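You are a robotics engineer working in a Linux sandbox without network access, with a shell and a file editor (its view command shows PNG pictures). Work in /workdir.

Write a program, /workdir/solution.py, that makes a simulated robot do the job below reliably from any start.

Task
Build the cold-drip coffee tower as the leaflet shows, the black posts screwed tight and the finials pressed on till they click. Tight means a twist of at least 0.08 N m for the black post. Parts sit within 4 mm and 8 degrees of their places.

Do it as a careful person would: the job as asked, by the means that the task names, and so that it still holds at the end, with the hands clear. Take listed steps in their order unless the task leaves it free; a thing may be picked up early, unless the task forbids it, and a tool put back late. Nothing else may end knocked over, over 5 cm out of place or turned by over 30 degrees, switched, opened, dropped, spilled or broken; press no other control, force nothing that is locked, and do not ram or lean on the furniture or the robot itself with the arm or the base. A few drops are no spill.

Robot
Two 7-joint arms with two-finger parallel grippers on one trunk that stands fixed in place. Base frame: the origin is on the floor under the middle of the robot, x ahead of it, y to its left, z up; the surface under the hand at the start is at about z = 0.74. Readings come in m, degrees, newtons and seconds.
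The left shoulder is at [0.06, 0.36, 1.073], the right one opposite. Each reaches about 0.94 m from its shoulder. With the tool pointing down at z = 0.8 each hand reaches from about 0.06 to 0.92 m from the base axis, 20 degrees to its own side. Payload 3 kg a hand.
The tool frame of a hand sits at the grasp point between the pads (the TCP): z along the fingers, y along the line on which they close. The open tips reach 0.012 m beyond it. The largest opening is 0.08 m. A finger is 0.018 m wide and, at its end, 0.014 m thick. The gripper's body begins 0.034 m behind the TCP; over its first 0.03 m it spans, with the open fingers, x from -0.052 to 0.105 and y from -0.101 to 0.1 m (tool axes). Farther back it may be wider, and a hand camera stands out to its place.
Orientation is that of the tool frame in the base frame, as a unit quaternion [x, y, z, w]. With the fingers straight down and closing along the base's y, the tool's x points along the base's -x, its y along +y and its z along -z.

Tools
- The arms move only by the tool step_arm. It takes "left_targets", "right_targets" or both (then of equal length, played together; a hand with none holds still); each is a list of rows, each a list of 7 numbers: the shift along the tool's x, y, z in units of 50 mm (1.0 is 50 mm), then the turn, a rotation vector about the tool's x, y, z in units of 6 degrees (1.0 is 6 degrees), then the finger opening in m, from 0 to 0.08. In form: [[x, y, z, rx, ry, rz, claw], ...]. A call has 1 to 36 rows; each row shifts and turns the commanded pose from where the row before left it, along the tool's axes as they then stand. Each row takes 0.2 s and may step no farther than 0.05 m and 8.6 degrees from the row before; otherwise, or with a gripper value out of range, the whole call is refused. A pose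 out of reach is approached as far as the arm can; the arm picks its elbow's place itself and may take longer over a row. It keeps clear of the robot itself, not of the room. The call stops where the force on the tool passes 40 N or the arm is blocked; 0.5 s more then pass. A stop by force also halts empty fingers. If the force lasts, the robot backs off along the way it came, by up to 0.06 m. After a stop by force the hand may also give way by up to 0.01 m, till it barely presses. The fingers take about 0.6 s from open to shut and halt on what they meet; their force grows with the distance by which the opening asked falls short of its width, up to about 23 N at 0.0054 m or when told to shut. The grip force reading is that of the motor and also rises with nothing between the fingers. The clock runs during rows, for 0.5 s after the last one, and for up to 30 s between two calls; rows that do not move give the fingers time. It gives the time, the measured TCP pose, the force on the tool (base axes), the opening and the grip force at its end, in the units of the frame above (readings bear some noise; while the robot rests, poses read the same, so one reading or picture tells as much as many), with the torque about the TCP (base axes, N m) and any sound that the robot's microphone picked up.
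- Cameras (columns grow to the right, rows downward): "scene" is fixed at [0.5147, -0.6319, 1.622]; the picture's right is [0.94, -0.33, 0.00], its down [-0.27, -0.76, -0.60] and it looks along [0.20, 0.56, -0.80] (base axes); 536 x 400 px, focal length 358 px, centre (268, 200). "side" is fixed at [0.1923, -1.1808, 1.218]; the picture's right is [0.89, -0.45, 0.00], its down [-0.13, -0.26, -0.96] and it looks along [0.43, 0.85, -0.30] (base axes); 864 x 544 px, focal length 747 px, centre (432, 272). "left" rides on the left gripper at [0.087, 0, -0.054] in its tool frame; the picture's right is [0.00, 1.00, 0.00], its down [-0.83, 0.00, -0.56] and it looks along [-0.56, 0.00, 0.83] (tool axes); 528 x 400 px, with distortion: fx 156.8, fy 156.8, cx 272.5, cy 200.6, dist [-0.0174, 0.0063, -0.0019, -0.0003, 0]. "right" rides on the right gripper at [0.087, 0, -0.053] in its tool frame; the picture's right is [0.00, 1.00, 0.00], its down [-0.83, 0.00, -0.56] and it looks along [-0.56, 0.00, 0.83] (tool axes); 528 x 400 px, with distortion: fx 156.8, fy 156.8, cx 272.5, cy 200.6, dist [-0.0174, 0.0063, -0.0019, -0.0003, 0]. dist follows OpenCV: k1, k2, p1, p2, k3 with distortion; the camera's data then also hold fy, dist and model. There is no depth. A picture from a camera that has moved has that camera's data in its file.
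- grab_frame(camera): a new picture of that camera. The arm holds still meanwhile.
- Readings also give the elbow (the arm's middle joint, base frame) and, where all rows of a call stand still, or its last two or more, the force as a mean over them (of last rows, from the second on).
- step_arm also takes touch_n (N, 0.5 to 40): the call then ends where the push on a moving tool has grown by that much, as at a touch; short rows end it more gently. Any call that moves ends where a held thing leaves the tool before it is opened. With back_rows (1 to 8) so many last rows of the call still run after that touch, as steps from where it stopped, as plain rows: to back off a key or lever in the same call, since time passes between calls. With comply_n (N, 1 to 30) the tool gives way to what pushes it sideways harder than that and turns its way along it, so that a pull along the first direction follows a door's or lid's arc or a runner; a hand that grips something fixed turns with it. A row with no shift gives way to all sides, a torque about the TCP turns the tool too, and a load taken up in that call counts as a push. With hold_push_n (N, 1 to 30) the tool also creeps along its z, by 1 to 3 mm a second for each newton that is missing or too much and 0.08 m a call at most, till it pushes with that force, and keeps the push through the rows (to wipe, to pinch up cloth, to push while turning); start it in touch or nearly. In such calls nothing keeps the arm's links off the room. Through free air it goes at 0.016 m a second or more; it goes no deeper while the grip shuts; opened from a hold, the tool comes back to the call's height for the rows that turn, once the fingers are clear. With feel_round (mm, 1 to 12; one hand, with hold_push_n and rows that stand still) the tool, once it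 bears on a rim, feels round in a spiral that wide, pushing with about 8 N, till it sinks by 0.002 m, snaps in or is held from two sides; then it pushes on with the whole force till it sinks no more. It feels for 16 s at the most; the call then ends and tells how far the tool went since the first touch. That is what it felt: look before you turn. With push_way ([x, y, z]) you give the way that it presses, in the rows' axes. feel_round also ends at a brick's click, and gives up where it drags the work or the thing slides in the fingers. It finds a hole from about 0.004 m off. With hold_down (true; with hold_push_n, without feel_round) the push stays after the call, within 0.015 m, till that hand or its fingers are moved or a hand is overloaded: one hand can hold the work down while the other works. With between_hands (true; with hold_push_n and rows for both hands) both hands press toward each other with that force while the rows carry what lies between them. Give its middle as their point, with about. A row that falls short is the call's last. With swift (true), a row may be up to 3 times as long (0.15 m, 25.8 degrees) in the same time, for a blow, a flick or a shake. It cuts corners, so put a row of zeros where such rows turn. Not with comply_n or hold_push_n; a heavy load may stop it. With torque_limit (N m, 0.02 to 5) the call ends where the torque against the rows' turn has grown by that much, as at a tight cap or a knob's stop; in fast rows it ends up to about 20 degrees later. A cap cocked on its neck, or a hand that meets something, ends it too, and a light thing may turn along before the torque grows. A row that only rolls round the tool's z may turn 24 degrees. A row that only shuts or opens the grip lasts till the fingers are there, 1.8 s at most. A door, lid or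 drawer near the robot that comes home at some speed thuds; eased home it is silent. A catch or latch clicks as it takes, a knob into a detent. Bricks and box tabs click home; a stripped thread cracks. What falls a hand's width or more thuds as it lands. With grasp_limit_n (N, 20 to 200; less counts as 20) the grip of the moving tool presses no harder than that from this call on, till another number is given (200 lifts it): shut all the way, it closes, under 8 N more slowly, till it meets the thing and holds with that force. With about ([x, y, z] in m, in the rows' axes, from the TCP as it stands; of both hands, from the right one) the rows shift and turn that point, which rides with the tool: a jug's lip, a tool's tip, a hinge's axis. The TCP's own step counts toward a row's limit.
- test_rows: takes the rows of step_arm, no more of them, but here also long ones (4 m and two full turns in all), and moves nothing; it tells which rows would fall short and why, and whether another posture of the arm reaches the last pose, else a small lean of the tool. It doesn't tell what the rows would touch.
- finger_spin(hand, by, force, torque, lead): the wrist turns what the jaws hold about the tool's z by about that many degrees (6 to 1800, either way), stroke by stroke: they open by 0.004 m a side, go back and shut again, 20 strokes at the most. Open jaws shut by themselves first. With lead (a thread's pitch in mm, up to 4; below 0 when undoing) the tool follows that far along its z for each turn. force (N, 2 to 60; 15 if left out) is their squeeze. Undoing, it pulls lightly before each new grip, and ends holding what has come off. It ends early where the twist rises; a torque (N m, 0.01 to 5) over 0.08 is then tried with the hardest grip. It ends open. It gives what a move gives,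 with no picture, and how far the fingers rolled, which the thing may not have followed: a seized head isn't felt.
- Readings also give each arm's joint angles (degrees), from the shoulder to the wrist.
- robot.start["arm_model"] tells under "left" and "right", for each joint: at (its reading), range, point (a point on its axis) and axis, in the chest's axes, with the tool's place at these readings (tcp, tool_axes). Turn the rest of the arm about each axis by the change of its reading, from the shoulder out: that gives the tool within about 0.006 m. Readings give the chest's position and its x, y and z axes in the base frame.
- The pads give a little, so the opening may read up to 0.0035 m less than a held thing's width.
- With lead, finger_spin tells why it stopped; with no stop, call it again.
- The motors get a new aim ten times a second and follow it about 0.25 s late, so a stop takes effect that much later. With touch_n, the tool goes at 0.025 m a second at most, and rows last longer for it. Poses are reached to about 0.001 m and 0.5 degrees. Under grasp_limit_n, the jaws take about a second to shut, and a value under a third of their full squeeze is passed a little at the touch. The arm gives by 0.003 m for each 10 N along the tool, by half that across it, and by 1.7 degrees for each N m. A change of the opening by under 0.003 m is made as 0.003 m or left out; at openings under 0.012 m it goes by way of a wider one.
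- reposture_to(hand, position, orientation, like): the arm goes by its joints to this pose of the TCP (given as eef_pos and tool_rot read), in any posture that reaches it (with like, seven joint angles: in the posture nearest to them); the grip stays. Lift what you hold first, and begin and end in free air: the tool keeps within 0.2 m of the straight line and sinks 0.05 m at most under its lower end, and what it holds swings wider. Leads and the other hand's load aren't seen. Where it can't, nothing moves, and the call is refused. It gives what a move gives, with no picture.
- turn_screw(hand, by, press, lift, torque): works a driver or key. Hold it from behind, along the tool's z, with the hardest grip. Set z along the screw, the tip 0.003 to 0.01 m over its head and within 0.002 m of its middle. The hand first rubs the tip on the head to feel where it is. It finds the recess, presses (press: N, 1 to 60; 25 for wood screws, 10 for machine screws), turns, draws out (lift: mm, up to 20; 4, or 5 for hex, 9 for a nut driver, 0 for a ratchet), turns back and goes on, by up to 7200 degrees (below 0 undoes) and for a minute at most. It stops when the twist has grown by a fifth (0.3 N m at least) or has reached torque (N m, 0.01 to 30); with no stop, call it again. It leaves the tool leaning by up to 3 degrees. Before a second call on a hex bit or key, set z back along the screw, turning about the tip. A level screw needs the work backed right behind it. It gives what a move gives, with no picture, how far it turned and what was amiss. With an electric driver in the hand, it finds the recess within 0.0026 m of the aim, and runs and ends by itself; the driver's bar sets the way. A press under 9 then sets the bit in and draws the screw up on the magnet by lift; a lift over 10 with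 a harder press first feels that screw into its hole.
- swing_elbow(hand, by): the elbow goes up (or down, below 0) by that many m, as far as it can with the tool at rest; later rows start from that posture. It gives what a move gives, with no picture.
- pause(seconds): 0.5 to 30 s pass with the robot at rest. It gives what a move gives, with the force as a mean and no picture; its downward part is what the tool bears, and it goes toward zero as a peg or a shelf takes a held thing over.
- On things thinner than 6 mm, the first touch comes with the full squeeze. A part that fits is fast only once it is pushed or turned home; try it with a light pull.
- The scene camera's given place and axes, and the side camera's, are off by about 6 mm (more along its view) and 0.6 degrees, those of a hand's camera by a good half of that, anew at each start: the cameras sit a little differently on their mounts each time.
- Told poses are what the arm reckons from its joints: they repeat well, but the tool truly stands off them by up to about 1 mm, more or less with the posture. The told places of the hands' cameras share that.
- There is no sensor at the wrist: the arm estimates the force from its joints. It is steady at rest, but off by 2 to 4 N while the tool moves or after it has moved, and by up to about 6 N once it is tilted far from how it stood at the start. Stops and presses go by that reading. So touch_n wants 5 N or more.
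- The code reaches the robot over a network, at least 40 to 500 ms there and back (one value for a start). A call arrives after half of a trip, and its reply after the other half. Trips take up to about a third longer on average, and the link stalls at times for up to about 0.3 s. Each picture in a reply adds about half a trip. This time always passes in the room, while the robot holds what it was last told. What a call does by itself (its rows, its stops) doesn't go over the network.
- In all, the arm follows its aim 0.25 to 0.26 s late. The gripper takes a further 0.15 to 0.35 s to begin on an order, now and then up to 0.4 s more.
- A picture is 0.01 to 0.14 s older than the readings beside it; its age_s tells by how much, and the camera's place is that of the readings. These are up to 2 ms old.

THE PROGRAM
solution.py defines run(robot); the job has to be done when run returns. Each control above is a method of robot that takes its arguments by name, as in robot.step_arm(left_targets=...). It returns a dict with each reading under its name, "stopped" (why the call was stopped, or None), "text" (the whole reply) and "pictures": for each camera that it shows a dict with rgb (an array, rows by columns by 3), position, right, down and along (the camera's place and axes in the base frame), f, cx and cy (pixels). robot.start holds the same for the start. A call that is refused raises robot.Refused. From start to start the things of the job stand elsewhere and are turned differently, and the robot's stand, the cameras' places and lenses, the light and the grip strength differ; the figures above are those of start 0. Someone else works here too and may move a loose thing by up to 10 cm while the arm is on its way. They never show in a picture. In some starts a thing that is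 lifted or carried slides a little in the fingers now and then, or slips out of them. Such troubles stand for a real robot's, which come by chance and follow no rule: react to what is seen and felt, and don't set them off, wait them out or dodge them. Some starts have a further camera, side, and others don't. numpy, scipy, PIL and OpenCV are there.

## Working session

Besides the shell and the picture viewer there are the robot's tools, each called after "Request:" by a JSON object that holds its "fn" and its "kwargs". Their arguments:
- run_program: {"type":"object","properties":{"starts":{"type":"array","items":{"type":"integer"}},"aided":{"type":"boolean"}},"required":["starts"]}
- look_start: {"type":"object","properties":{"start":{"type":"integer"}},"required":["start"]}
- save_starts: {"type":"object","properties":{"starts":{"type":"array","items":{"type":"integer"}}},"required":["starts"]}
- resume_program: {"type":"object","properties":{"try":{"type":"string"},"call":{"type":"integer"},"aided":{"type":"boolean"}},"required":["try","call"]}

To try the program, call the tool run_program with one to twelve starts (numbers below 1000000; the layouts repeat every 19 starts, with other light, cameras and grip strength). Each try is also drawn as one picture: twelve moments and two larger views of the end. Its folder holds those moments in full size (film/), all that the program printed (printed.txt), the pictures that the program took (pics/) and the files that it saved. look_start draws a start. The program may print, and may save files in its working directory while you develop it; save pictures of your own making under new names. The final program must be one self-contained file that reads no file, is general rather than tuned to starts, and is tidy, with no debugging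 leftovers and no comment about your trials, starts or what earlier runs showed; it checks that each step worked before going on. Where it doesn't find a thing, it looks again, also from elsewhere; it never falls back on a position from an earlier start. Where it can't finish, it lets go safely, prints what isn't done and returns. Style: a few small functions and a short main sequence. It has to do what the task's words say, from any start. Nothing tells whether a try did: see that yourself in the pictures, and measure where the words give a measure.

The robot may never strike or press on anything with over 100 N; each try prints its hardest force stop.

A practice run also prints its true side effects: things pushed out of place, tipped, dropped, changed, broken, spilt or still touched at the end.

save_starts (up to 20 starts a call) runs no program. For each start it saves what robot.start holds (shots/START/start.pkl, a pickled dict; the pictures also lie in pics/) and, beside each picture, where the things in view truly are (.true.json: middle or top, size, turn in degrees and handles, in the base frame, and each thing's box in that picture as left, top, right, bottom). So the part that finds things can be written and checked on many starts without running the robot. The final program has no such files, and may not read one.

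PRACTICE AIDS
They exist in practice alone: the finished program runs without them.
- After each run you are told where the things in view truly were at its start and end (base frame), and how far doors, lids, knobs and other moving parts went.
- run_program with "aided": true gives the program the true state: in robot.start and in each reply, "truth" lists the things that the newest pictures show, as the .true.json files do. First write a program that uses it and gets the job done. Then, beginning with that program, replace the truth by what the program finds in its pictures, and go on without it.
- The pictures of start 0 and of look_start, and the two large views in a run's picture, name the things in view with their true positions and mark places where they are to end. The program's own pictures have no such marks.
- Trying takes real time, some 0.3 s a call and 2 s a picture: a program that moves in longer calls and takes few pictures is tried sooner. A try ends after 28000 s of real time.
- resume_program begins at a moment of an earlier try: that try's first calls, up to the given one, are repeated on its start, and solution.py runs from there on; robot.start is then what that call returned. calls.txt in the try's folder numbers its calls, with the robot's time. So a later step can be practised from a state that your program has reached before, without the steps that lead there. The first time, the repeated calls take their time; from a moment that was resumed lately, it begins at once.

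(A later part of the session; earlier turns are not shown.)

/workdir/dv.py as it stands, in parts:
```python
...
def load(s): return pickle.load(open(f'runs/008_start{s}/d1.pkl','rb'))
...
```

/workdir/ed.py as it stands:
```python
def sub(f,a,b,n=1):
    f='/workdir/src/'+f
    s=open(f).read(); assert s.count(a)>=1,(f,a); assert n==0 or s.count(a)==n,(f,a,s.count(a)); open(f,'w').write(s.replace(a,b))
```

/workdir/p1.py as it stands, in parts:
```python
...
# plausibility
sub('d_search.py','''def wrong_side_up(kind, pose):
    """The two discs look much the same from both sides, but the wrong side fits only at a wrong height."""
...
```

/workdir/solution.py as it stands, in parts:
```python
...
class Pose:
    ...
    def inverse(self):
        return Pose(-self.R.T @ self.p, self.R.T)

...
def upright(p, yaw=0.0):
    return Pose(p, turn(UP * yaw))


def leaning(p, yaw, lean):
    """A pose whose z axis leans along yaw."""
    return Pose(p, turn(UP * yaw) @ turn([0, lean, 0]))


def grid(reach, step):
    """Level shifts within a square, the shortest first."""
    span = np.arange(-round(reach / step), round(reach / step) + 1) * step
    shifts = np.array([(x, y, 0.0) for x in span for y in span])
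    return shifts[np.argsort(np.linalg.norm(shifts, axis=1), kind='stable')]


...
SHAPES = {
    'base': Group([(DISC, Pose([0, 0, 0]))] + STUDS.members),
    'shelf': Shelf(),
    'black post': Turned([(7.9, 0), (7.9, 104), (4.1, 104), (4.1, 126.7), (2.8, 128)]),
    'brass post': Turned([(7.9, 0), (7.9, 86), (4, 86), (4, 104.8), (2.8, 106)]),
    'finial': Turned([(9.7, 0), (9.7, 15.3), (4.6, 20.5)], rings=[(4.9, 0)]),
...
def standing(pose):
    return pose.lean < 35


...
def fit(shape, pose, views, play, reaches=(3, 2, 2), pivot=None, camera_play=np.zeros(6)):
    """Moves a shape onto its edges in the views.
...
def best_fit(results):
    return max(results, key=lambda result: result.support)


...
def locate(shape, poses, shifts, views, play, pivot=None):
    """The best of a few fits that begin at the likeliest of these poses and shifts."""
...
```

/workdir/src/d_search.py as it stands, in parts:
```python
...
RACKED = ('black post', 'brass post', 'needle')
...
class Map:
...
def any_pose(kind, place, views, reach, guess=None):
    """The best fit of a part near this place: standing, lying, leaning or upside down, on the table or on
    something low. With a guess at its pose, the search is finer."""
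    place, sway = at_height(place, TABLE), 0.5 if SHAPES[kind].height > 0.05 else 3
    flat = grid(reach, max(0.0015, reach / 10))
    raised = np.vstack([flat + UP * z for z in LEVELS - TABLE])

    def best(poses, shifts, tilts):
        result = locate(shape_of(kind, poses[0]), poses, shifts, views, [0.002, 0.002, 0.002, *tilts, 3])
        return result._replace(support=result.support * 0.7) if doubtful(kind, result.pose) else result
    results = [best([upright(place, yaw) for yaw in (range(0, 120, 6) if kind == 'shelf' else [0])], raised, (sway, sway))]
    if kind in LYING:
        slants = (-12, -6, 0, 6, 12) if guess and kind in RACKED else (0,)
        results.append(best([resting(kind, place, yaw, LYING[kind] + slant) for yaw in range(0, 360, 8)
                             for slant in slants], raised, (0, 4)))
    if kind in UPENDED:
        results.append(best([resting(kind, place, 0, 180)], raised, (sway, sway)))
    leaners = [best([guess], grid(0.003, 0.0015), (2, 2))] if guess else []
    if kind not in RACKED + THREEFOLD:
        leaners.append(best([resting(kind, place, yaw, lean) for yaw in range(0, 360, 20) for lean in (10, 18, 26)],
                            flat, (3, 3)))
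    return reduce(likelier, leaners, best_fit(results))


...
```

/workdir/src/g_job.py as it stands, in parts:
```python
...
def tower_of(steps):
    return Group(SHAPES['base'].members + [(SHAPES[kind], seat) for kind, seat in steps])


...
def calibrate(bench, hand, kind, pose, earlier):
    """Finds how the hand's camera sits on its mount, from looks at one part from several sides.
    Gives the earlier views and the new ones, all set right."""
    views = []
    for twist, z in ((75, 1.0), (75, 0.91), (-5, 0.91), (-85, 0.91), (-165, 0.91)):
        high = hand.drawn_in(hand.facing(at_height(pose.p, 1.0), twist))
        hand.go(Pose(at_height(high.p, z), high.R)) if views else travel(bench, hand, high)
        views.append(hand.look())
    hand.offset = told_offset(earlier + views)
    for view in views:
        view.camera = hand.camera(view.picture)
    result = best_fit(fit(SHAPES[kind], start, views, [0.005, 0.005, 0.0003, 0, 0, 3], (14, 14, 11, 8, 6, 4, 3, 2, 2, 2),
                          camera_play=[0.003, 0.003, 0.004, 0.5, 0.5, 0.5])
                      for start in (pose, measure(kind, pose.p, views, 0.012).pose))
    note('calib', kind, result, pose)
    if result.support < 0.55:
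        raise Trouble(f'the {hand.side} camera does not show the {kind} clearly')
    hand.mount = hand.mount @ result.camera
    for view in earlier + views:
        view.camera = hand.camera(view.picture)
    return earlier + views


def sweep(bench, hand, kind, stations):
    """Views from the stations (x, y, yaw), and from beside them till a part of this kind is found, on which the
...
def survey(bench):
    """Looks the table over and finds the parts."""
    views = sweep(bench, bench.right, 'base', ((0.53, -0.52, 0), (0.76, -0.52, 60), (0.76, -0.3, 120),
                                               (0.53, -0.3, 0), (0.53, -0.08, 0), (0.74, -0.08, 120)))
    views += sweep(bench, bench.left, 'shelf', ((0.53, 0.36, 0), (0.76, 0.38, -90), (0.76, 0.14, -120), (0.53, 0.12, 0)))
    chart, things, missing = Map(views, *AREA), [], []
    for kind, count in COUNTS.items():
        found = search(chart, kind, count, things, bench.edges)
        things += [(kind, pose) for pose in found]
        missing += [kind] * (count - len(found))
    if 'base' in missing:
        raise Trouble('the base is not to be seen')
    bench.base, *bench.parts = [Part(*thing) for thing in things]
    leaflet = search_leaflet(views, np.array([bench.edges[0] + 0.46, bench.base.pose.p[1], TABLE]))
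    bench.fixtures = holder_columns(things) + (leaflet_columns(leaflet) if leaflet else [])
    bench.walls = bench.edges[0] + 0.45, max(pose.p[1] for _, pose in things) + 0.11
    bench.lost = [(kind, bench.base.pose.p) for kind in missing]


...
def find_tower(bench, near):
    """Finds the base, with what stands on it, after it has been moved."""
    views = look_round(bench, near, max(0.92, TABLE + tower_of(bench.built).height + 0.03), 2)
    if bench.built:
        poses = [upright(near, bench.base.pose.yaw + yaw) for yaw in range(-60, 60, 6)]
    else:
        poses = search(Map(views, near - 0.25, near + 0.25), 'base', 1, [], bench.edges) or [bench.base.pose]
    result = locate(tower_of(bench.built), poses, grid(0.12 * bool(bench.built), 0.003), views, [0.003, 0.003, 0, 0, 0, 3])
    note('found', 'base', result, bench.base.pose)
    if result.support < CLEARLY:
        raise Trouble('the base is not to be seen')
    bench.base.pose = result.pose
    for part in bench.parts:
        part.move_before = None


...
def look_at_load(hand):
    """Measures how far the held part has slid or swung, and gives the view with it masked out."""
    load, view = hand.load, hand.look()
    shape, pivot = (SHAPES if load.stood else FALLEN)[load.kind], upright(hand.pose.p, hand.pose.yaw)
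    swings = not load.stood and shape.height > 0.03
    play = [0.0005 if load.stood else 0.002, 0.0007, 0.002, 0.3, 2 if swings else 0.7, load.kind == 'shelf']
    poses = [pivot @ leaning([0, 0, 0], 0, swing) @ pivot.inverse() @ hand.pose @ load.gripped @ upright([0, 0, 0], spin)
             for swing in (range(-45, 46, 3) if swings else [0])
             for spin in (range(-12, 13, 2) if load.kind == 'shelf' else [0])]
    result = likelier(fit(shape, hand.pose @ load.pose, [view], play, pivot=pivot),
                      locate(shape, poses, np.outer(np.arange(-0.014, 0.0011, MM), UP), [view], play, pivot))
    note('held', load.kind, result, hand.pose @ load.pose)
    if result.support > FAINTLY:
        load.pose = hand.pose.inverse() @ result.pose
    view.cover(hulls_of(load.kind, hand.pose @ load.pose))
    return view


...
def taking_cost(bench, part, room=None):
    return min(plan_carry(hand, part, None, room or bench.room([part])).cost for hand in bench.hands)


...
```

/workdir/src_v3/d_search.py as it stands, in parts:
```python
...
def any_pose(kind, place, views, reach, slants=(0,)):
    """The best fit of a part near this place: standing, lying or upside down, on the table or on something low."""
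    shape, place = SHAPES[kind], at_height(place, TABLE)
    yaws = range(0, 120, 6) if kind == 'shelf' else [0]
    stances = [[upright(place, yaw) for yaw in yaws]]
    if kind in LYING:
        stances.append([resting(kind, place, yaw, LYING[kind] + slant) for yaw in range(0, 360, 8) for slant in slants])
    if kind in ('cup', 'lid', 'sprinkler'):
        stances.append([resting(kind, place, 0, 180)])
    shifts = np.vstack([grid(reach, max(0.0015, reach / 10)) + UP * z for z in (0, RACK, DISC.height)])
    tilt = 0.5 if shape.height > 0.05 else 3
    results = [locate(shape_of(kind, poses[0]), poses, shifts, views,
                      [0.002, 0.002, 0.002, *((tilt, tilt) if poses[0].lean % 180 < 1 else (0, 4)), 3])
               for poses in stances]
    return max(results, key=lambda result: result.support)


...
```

```bash
cd /workdir && sed -n 421,820p src/g_job.py
```

```text
            free = np.min(beside(there, above_floor(room, part).columns) - there[:, 2:3])
            if free < -0.006 or there[:, 0].min() < bench.edges[0] + 0.05:
                break
            if taking_cost(bench, Part(part.kind, part.pose.shifted(shift)), room) < FAIR:
                yield shift
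                break


def pushes(bench, part, shift):
    """Yields the plans by which shut fingertips push a lying part so far."""
    room, outline, way = bench.room([part]), np.array(columns_of(part.kind, part.pose)), unit(shift)
    centre = middle(part.kind, part.pose)
    behind = centre - way * (np.max((centre[:2] - outline[:, :2]) @ way[:2] + outline[:, 2]) + 0.019)
    for hand, pitch, spin in itertools.product(bench.hands, (21, 14) + PITCHES[::2], range(0, 360, 15)):
        tool = tool_pose(behind, bearing(way) + spin, pitch) @ Pose([0, 0, -0.008])
        tool = tool.shifted(UP * (max(TABLE + 0.003, centre[2] - 0.012) - tool.apply(finger_points(0))[:, 2].min()))
        path = [tool.shifted(share * (shift + 0.008 * way)) for share in (0, 0.5, 1)]
        if all(map(hand.reaches, path)):
            cost = max(awkwardness(hand, pose, room, MM) for pose in path) + abs(pitch) / 50 + abs(wrap(spin, 90)) / 60
            yield Plan(cost + 10 * np.linalg.norm(shift), hand, path[0], path[-1])


def push_clear(bench, part):
    """Slowly pushes a fallen part out of a corner in which no hand can grip it, or else moves a tall neighbour."""
    plans = (plan for shift in ways_out(bench, part) for plan in pushes(bench, part, shift))
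    cost, hand, start, end = min(plans, key=lambda plan: plan.cost, default=NO_PLAN)
    note('push', part.kind, Plan(cost, hand, start, end))
    if cost < BLOCKED:
        hand.grip(0)
        travel(bench, hand, hand.drawn_in(start.shifted(UP * 0.05)))
        if not hand.move(start, step=0.005, touch_n=8):
            hand.move(end, step=0.004, touch_n=10)
        hand.rise(0.06)
        hand.failed.append(start)
        part.pose = part.pose.shifted(end.p - start.p)
        bench.lose(part, 'has to be looked at anew')
    for other in bench.parts:
        shape = SHAPES[other.kind]
        if (other.kind not in RACKED and standing(other.pose) and shape.height > 0.04
                and gap(other.pose.p, part.pose.p) < shape.radius + 0.1):
            move_aside(bench, other, (part.pose.p, part.pose.p))
            raise Trouble(f'the {other.kind} was in the way')


def move_aside(bench, part, keep_clear=()):
    """Sets a part down on a better spot, off the stretch keep_clear, and as near to upright as can be done."""
    room, kind, places = bench.room([part]), part.kind, []
    if kind != 'needle':
        places += standing_places(bench, part, keep_clear)
    if not standing(part.pose):
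        detour = (-12 if upended(part.pose) else 5) + sum(cost for cost, _ in places[:1])
        places += [(detour + cost, pose) for cost, pose in lying_places(bench, part)]
    plans = [(plan_carry(hand, part, target, room), cost) for cost, target in places for hand in bench.hands]
    plan, _ = min(plans, key=lambda entry: entry[0].cost + entry[1], default=(NO_PLAN, 0))
    note('aside', kind, plan)
    if plan.cost > BLOCKED and not standing(part.pose):
        push_clear(bench, part)
    if plan.cost > BLOCKED + 5:
        raise Stuck(f'there is no way to move the {kind}')
    hand, target = plan.hand, plan.put @ plan.take.inverse() @ part.pose
    pick(bench, part, plan)
    carry(bench, plan, 0.02 if standing(part.pose) else 0.04)
    for _ in range(3):
        look_at_load(hand)
        tool = tool_for(hand, target)
        if (tool.inverse() @ hand.pose).lean < 3:
            break
        hand.go(hand.drawn_in(tool.shifted(UP * 0.04)))
    height = lower(hand, tool, 0.01)
    note('down', kind, hand, height)
    if height > 0.006:
        bench.fixtures.append((*middle(kind, target)[:2], 0.06, TABLE + height))
        raise Trouble(f'something lies where the {kind} was to go')
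    part.pose = hand.pose @ hand.load.pose
    part.pose = upright(at_height(part.pose.p, TABLE), part.pose.yaw) if standing(target) else part.pose
    bench.parts.append(part)
    let_go(hand)
    if abs(height) > 0.004 or min(target.lean, abs(target.lean - LYING.get(kind, 0))) > 5:
        bench.lose(part, 'has to be looked at anew')


def within_reach(bench):
    """Whether the left hand can screw on all posts, and the right hand fill the tower."""
    studs = [bench.base.pose.apply(POST_CIRCLE * heading(corner)) for corner in CORNERS]
    return (max(gap(stud, bench.left.shoulder) for stud in studs) < 0.795
            and gap(bench.base.pose.p, bench.right.shoulder) < 0.78)


def in_the_way(bench, site):
    """The parts that the base would meet on its way to the site."""
    def meets(part):
        columns = np.array(columns_of(part.kind, part.pose) + [(*part.pose.p[:2], 0.03, 0)] * (part.kind in RACKED))
        return np.min(distances(columns, bench.base.pose.p, site) - columns[:, 2]) < DISC.radius + 0.015
    return list(filter(meets, bench.parts))


def choose_site(bench):
    """The nearest place for the base within both hands' reach, with few and movable things in the way."""
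    here = bench.base.pose.p

    def cost(site):
        return (gap(site, here) + 0.01 * sum(gap(part.pose.p, site) < 0.15 for part in bench.parts)
                + sum(9 if part.kind in RACKED else 0.04 for part in in_the_way(bench, site)))
    sites = [site for site in here + grid(0.24, 0.01) if 0.66 < gap(site, bench.left.shoulder) < 0.725
             and gap(site, bench.right.shoulder) < 0.76 and site[0] > bench.edges[0] + 0.11]
    for site in sorted(sites, key=cost):
        if all(part.kind not in RACKED and standing_places(bench, part, (here, site))
               for part in in_the_way(bench, site)):
            return site
    raise Stuck('there is no room to bring the base within reach')


def slide_base(bench, site):
    """Draws the base to the site by a stud, if possible by one that leads the way."""
    base = bench.base
    shift, room, plans = site - base.pose.p, bench.room([base]), []
    for hand, corner, yaw in itertools.product(bench.hands, CORNERS, range(0, 360, 15)):
        arm = base.pose.R @ heading(corner)
        ends = [tool_pose(base.pose.p + POST_CIRCLE * arm + UP * GRIPS['base'].height + way, yaw) for way in (0, shift)]
        if all(hand.reaches(end) for end in ends):
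            cost = max(awkwardness(hand, ends[0].shifted(share * shift), room) for share in (0, 0.33, 0.67, 1))
            plans.append(Plan(cost + 20 * (np.linalg.norm(shift) - arm @ shift), hand, *ends))
    if not plans:
        raise Stuck('the base is out of reach')
    plan = min(plans, key=lambda plan: plan.cost)
    note('slide', 'base', plan)
    take(bench, base, plan)
    start = plan.hand.pose
    plan.hand.move(start.shifted(shift), step=0.005, touch_n=20)
    note('slid', 'base', plan.hand, 0)
    base.pose = base.pose.shifted(at_height(plan.hand.pose.p - start.p, 0))
    plan.hand.grip(0.018)
    plan.hand.rise(0.04)
    find_tower(bench, base.pose.p)


def bring_base_near(bench):
    for _ in range(8):
        if within_reach(bench):
            return
        site = choose_site(bench)
        blocking = in_the_way(bench, site)
        if blocking:
            tallest = max(blocking, key=lambda part: SHAPES[part.kind].height)
            if not uncover(bench, tallest):
                move_aside(bench, tallest, (bench.base.pose.p, site))
        else:
            slide_base(bench, site)
    raise Stuck('the base does not get within reach')


def room_at(bench, number, part):
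    """What will stand round the part at a later step."""
    done = {kind for kind, _ in STEPS[:number]} - {kind for kind, _ in STEPS[number:]}
    return bench.room([part] + [other for other in bench.parts if other.kind in done], STEPS[:number])


def off_seat(bench, part, seat):
    return np.linalg.norm(part.pose.p - bench.base.pose.apply(seat.p))


def plan_step(bench, part, number):
    kind, seat = STEPS[number]
    if any(off_seat(bench, other, seat) < 0.03 for other in bench.of_kind(kind) if other is not part):
        return NO_PLAN
    if standing(part.pose):
        pitches = PITCHES[:1 if kind in UPRIGHT_ONLY else 4]
    else:
        pitches = PITCHES if kind == 'needle' else ()
    return plan_carry(bench.hand_for(kind), part, bench.base.pose @ seat, room_at(bench, number, part),
                      GRIPS[kind].entry, pitches)


def assign(bench, kind, now):
    """Which of the like parts serves best for which of the steps to come: (step, part, plan) for each."""
    numbers = [number for number in range(now, len(STEPS)) if STEPS[number][0] == kind]
    plans = {(number, part): plan_step(bench, part, number) for number in numbers for part in bench.of_kind(kind)}
    pairs = min((list(zip(numbers, order)) for order in itertools.permutations(bench.of_kind(kind))),
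                key=lambda pairs: sum(min(plans[pair].cost, 99) * 0.9 ** rank for rank, pair in enumerate(pairs)))
    return [(*pair, plans[pair]) for pair in pairs]


def taking_cost(bench, part, room=None):
    return min(plan_carry(hand, part, None, room or bench.room([part])).cost for hand in bench.hands)


def schedule_moves(bench, now):
    """Marks the parts that had better be moved before the growing tower gets in their way."""
    for kind in {part.kind for part in bench.parts if part.move_before is None} - set(RACKED):
        for turn_comes, part, plan in assign(bench, kind, now):
            part.move_before = -1
            if plan.cost > FAIR and standing(part.pose):
                costs = {number: taking_cost(bench, part, room_at(bench, number, part))
                         for number in range(now, turn_comes + 1)}
                least = min(costs.values())
                if least < costs[turn_comes] - 0.5:
                    part.move_before = max(number for number, cost in costs.items() if cost < least + 0.2)


def neighbours_in_the_way(bench, part):
    """The fewest standing parts that have to go before a hand can get at this one."""
    movable = [other for other in bench.parts if other is not part and other.kind != 'needle' and standing(other.pose)]
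    fixed, opening, options = above_floor(bench.room([part] + movable), part), GRIPS[part.kind].width + 0.018, []
    alone = {other: fixed._replace(columns=np.array(columns_of(other.kind, other.pose))) for other in movable}
    for hand, pitch in itertools.product(bench.hands, PITCHES[::2]):
        for tool in (tool for _, takes in holds(part, pitch) for tool in takes[::2]):
            if hand.reaches(tool) and awkwardness(hand, tool, fixed, opening) < FAIR:
                options.append([other for other in movable if clearance(hand, tool, alone[other], opening) < 0.004])
    return min(options, key=len, default=[])


def uncover(bench, part):
    """Moves the neighbours that keep the hands from a part, and tells whether any could be moved."""
    count = 0
    with contextlib.suppress(Stuck):
        while count < 4 and taking_cost(bench, part) > 9 and (blocking := neighbours_in_the_way(bench, part)):
            move_aside(bench, min(blocking, key=lambda other: taking_cost(bench, other)),
                       (part.pose.p, top_end(part.kind, part.pose)))
            count += 1
    return count > 0


def make_ready(bench, number):
    """Moves and rights parts till this step's part can be fetched, and gives the part and the plan for it."""
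    kind = STEPS[number][0]
    if number == 0:
        bring_base_near(bench)
    schedule_moves(bench, number)
    for part in [part for part in bench.parts if part.move_before == number]:
        with contextlib.suppress(Stuck):
            uncover(bench, part)
            move_aside(bench, part)
        part.move_before = -1
    if not bench.of_kind(kind):
        find_part(bench, kind, bench.base.pose.p)
    for _ in range(8):
        _, part, plan = assign(bench, kind, number)[0]
        note('plan', kind, plan)
        if plan.cost < FAIR + 2 * (not standing(part.pose)):
            return part, plan
        if uncover(bench, part):
            continue
        if not standing(part.pose) or not part.moved and kind not in RACKED and taking_cost(bench, part) < plan.cost - 2:
            part.moved = standing(part.pose)
            move_aside(bench, part)
        elif plan.cost < BLOCKED:
            return part, plan
        else:
            break
    raise Stuck(f'there is no safe way to fetch the {kind}')


# ---------------------------------------------------------------- building

SEARCH = np.array([(0, 0), (0, 0), (-1.8, 0), (1.8, 0), (0, 1.8), (0, -1.8), (-3.5, 0), (3.5, 0)]) * MM


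def follow_tower(bench, view):
    """Measures where the tower stands, as this view's hand sees it."""
    result = locate(tower_of(bench.built), [bench.base.pose], grid(0.009, 0.0015), [view], [0.003, 0.003, 0, 0, 0, 3])
    note('tower', 'base', result, bench.base.pose)
    if result.support < 0.3:
        bench.lose(bench.base, 'is not where it was')
    bench.base.pose = result.pose


def seat_part(bench, hand, seat):
    """Lowers the held part onto its seat. Where it catches, looks again and tries a little to each side."""
    grip = GRIPS[hand.load.kind]
    for x, y in SEARCH:
        follow_tower(bench, look_at_load(hand))
        tool = tool_for(hand, bench.base.pose @ seat)
        height = lower(hand, tool.shifted(turn(UP * tool.yaw) @ [x, y, 0]), grip.entry)
        note('down', hand.load.kind, hand, height)
        if height < grip.slack:
            return
        over = tool.shifted(UP * (grip.entry + 0.012))
        hand.go(Pose(at_height(hand.pose.p, over.p[2]), tool.R), over.shifted(0.012 * heading(tool.yaw)), step=0.006)
    raise Trouble(f'the {hand.load.kind} does not go into its place')


def screw_tight(bench, hand, seat):
    """Turns a post that rests on its stud till the twist rises, with the fingers along it."""
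    if hand.pose.lean < 178:
        post = hand.load
        let_go(hand)
        hand.go(tool_pose(seat.apply(UP * 0.15), hand.pose.yaw))
        hand.move(tool_pose(seat.apply(UP * 0.104), hand.pose.yaw), step=0.005, touch_n=10)
        hand.grip(0)
        hand.load = post
    for _ in range(4):
        if 'torque' in str(hand.read(bench.robot.finger_spin(hand=hand.side, by=1800, force=20, torque=0.12, lead=1))):
            return
    let_go(hand)
    raise Stuck('the black post does not get tight')


def shows_in_place(bench, number, views):
    follow_tower(bench, views[-1])
    result, seat = on_tower(bench, number, views, 0.006), bench.base.pose @ STEPS[number][1]
    note('check', STEPS[number][0], result, seat)
    return result.support > CLEARLY and np.linalg.norm(result.pose.p - seat.p) < 0.004


def seen_in_place(bench, hand, number):
    """Whether a step's part sits on its seat, as seen from where the hand let go of it or from other sides."""
    kind, seat = STEPS[number]
    target = bench.base.pose @ seat
    if gap(hand.pose.p, target.p) < 0.06:
        hand.grip(OPEN)
        if shows_in_place(bench, number, [hand.look()]):
            return True
    return shows_in_place(bench, number, look_round(bench, target.p, top_of(kind, target) + 0.05, 2))


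def press_finial(bench, seat):
    """Presses the finial straight down till it clicks."""
    hand, tool = point_at(bench, bench.top_on('finial', seat))
    for force in (24, 29, 34):
        hand.go(tool.shifted(UP * 0.006))
        stopped = hand.move(tool.shifted(-UP * 0.027), step=0.0012, touch_n=force)
        note('pressed', hand.heard, hand, hand.pose.p[2] - tool.p[2])
        hand.rise(0.02 if stopped else 0.045)
        if 'snap' in bench.left.heard + bench.right.heard:
            return
    raise Stuck('the finial does not click')


def install(bench, number):
    """One step of the leaflet. A black post that is on its stud already is not lifted, as its thread may hold.
    The filter hardly shows in the cup, so it is felt for."""
    kind, seat = STEPS[number]
    hand = bench.hand_for(kind)
    if len(bench.built) == number:
        part, plan = make_ready(bench, number)
        pick(bench, part, plan)
        bench.left.heard = bench.right.heard = ''
        if kind != 'black post' or off_seat(bench, part, seat) > GRIPS[kind].slack:
            carry(bench, plan, GRIPS[kind].entry + 0.012)
            seat_part(bench, hand, seat)
        if kind == 'black post':
            screw_tight(bench, hand, bench.base.pose @ seat)
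        bench.built.append((kind, seat))
        let_go(hand)
    if not (felt_at(bench, bench.top_on(kind, seat)) if kind == 'filter' else seen_in_place(bench, hand, number)):
        bench.built.pop()
        bench.lose(Part(kind, bench.base.pose @ seat), 'is not in its place')
    if kind == 'finial':
        press_finial(bench, seat)


def free_hands(bench):
    """Returns what the hands hold, and draws empty fingers up and open."""
    for hand in bench.hands:
        if hand.load:
            put_down(bench, hand)
        elif hand.claw < OPEN:
            hand.grip(hand.opening + 0.012)
            hand.rise(0.035)
        hand.claw = OPEN


def persist(bench, action, *arguments):
    """Finds again what has been lost and carries an action out, anew after any trouble."""
    for attempt in range(16):
        try:
            if attempt:
                free_hands(bench)
            while bench.lost:
                kind, near = bench.lost[0]
                find_tower(bench, near) if kind == 'base' else find_part(bench, kind, near)
                bench.lost.pop(0)
            return action(bench, *arguments)
        except Trouble as trouble:
            print(f'Trying again: {trouble}.')
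    raise Stuck('the same step keeps going wrong')


def withdraw(bench):
    """Frees the hands and parks them."""
    for _ in range(3):
        try:
            free_hands(bench)
            for hand in bench.hands:
                park(bench, hand)
            return
        except (Trouble, bench.robot.Refused) as trouble:
            print(f'The hands are not clear yet: {trouble}.')


def run(robot):
    bench = Bench(robot)
    try:
        persist(bench, survey)
        note('survey', '', bench)
        for number in range(len(STEPS)):
            persist(bench, install, number)
    except (Stuck, Trouble, robot.Refused) as reason:
        print(f'Stopped: {reason}. Not done:', ', '.join(kind for kind, _ in STEPS[len(bench.built):]))
    withdraw(bench)
```

```bash
cd /workdir && cp -r src src_v8 && python - <<'E'
from ed import sub
sub('d_search.py',"""    results = [best([upright(place, yaw) for yaw in (range(0, 120, 6) if kind == 'shelf' else [0])], raised, (sway, sway))]
""","""    yaws = range(0, 120, 6) if kind == 'shelf' else [0]
    results = [best([upright(place, yaw) for yaw in yaws], raised, (sway, sway))]
""")
sub('g_job.py',"""    result = best_fit(fit(SHAPES[kind], start, views, [0.005, 0.005, 0.0003, 0, 0, 3], (14, 14, 11, 8, 6, 4, 3, 2, 2, 2),
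                          camera_play=[0.003, 0.003, 0.004, 0.5, 0.5, 0.5])
""","""    result = best_fit(fit(SHAPES[kind], start, views, [0.005, 0.005, 0.0003, 0, 0, 3],
                          (14, 14, 11, 8, 6, 4, 3, 2, 2, 2), camera_play=[0.003, 0.003, 0.004, 0.5, 0.5, 0.5])
""")
sub('g_job.py',"""    views += sweep(bench, bench.left, 'shelf', ((0.53, 0.36, 0), (0.76, 0.38, -90), (0.76, 0.14, -120), (0.53, 0.12, 0)))
""","""    views += sweep(bench, bench.left, 'shelf', ((0.53, 0.36, 0), (0.76, 0.38, -90),
                                                (0.76, 0.14, -120), (0.53, 0.12, 0)))
""")
sub('g_job.py',"""    result = locate(tower_of(bench.built), poses, grid(0.12 * bool(bench.built), 0.003), views, [0.003, 0.003, 0, 0, 0, 3])
""","""    shifts = grid(0.12 if bench.built else 0, 0.003)
    result = locate(tower_of(bench.built), poses, shifts, views, [0.003, 0.003, 0, 0, 0, 3])
""")
sub('g_job.py',"""    poses = [pivot @ leaning([0, 0, 0], 0, swing) @ pivot.inverse() @ hand.pose @ load.gripped @ upright([0, 0, 0], spin)
""","""    on_pivot = pivot.inverse() @ hand.pose @ load.gripped
    poses = [pivot @ leaning([0, 0, 0], 0, swing) @ on_pivot @ upright([0, 0, 0], spin)
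""")
sub('g_job.py',"""        if not standing(part.pose) or not part.moved and kind not in RACKED and taking_cost(bench, part) < plan.cost - 2:
""","""        may_move = not part.moved and kind not in RACKED
        if not standing(part.pose) or may_move and taking_cost(bench, part) < plan.cost - 2:
""")
E
sh build.sh; python final.py; grep -n "note\|zdev\|open(" solution.py | head
```

```text
1987 lines, longest 120
[(19, 'take'), (20, 'calibrate'), (20, 'slide_base'), (21, 'install'), (21, 'silhouette'), (23, 'any_pose'), (25, 'find_part'), (28, 'make_ready'), (33, 'move_aside'), (38, 'fit')]
```

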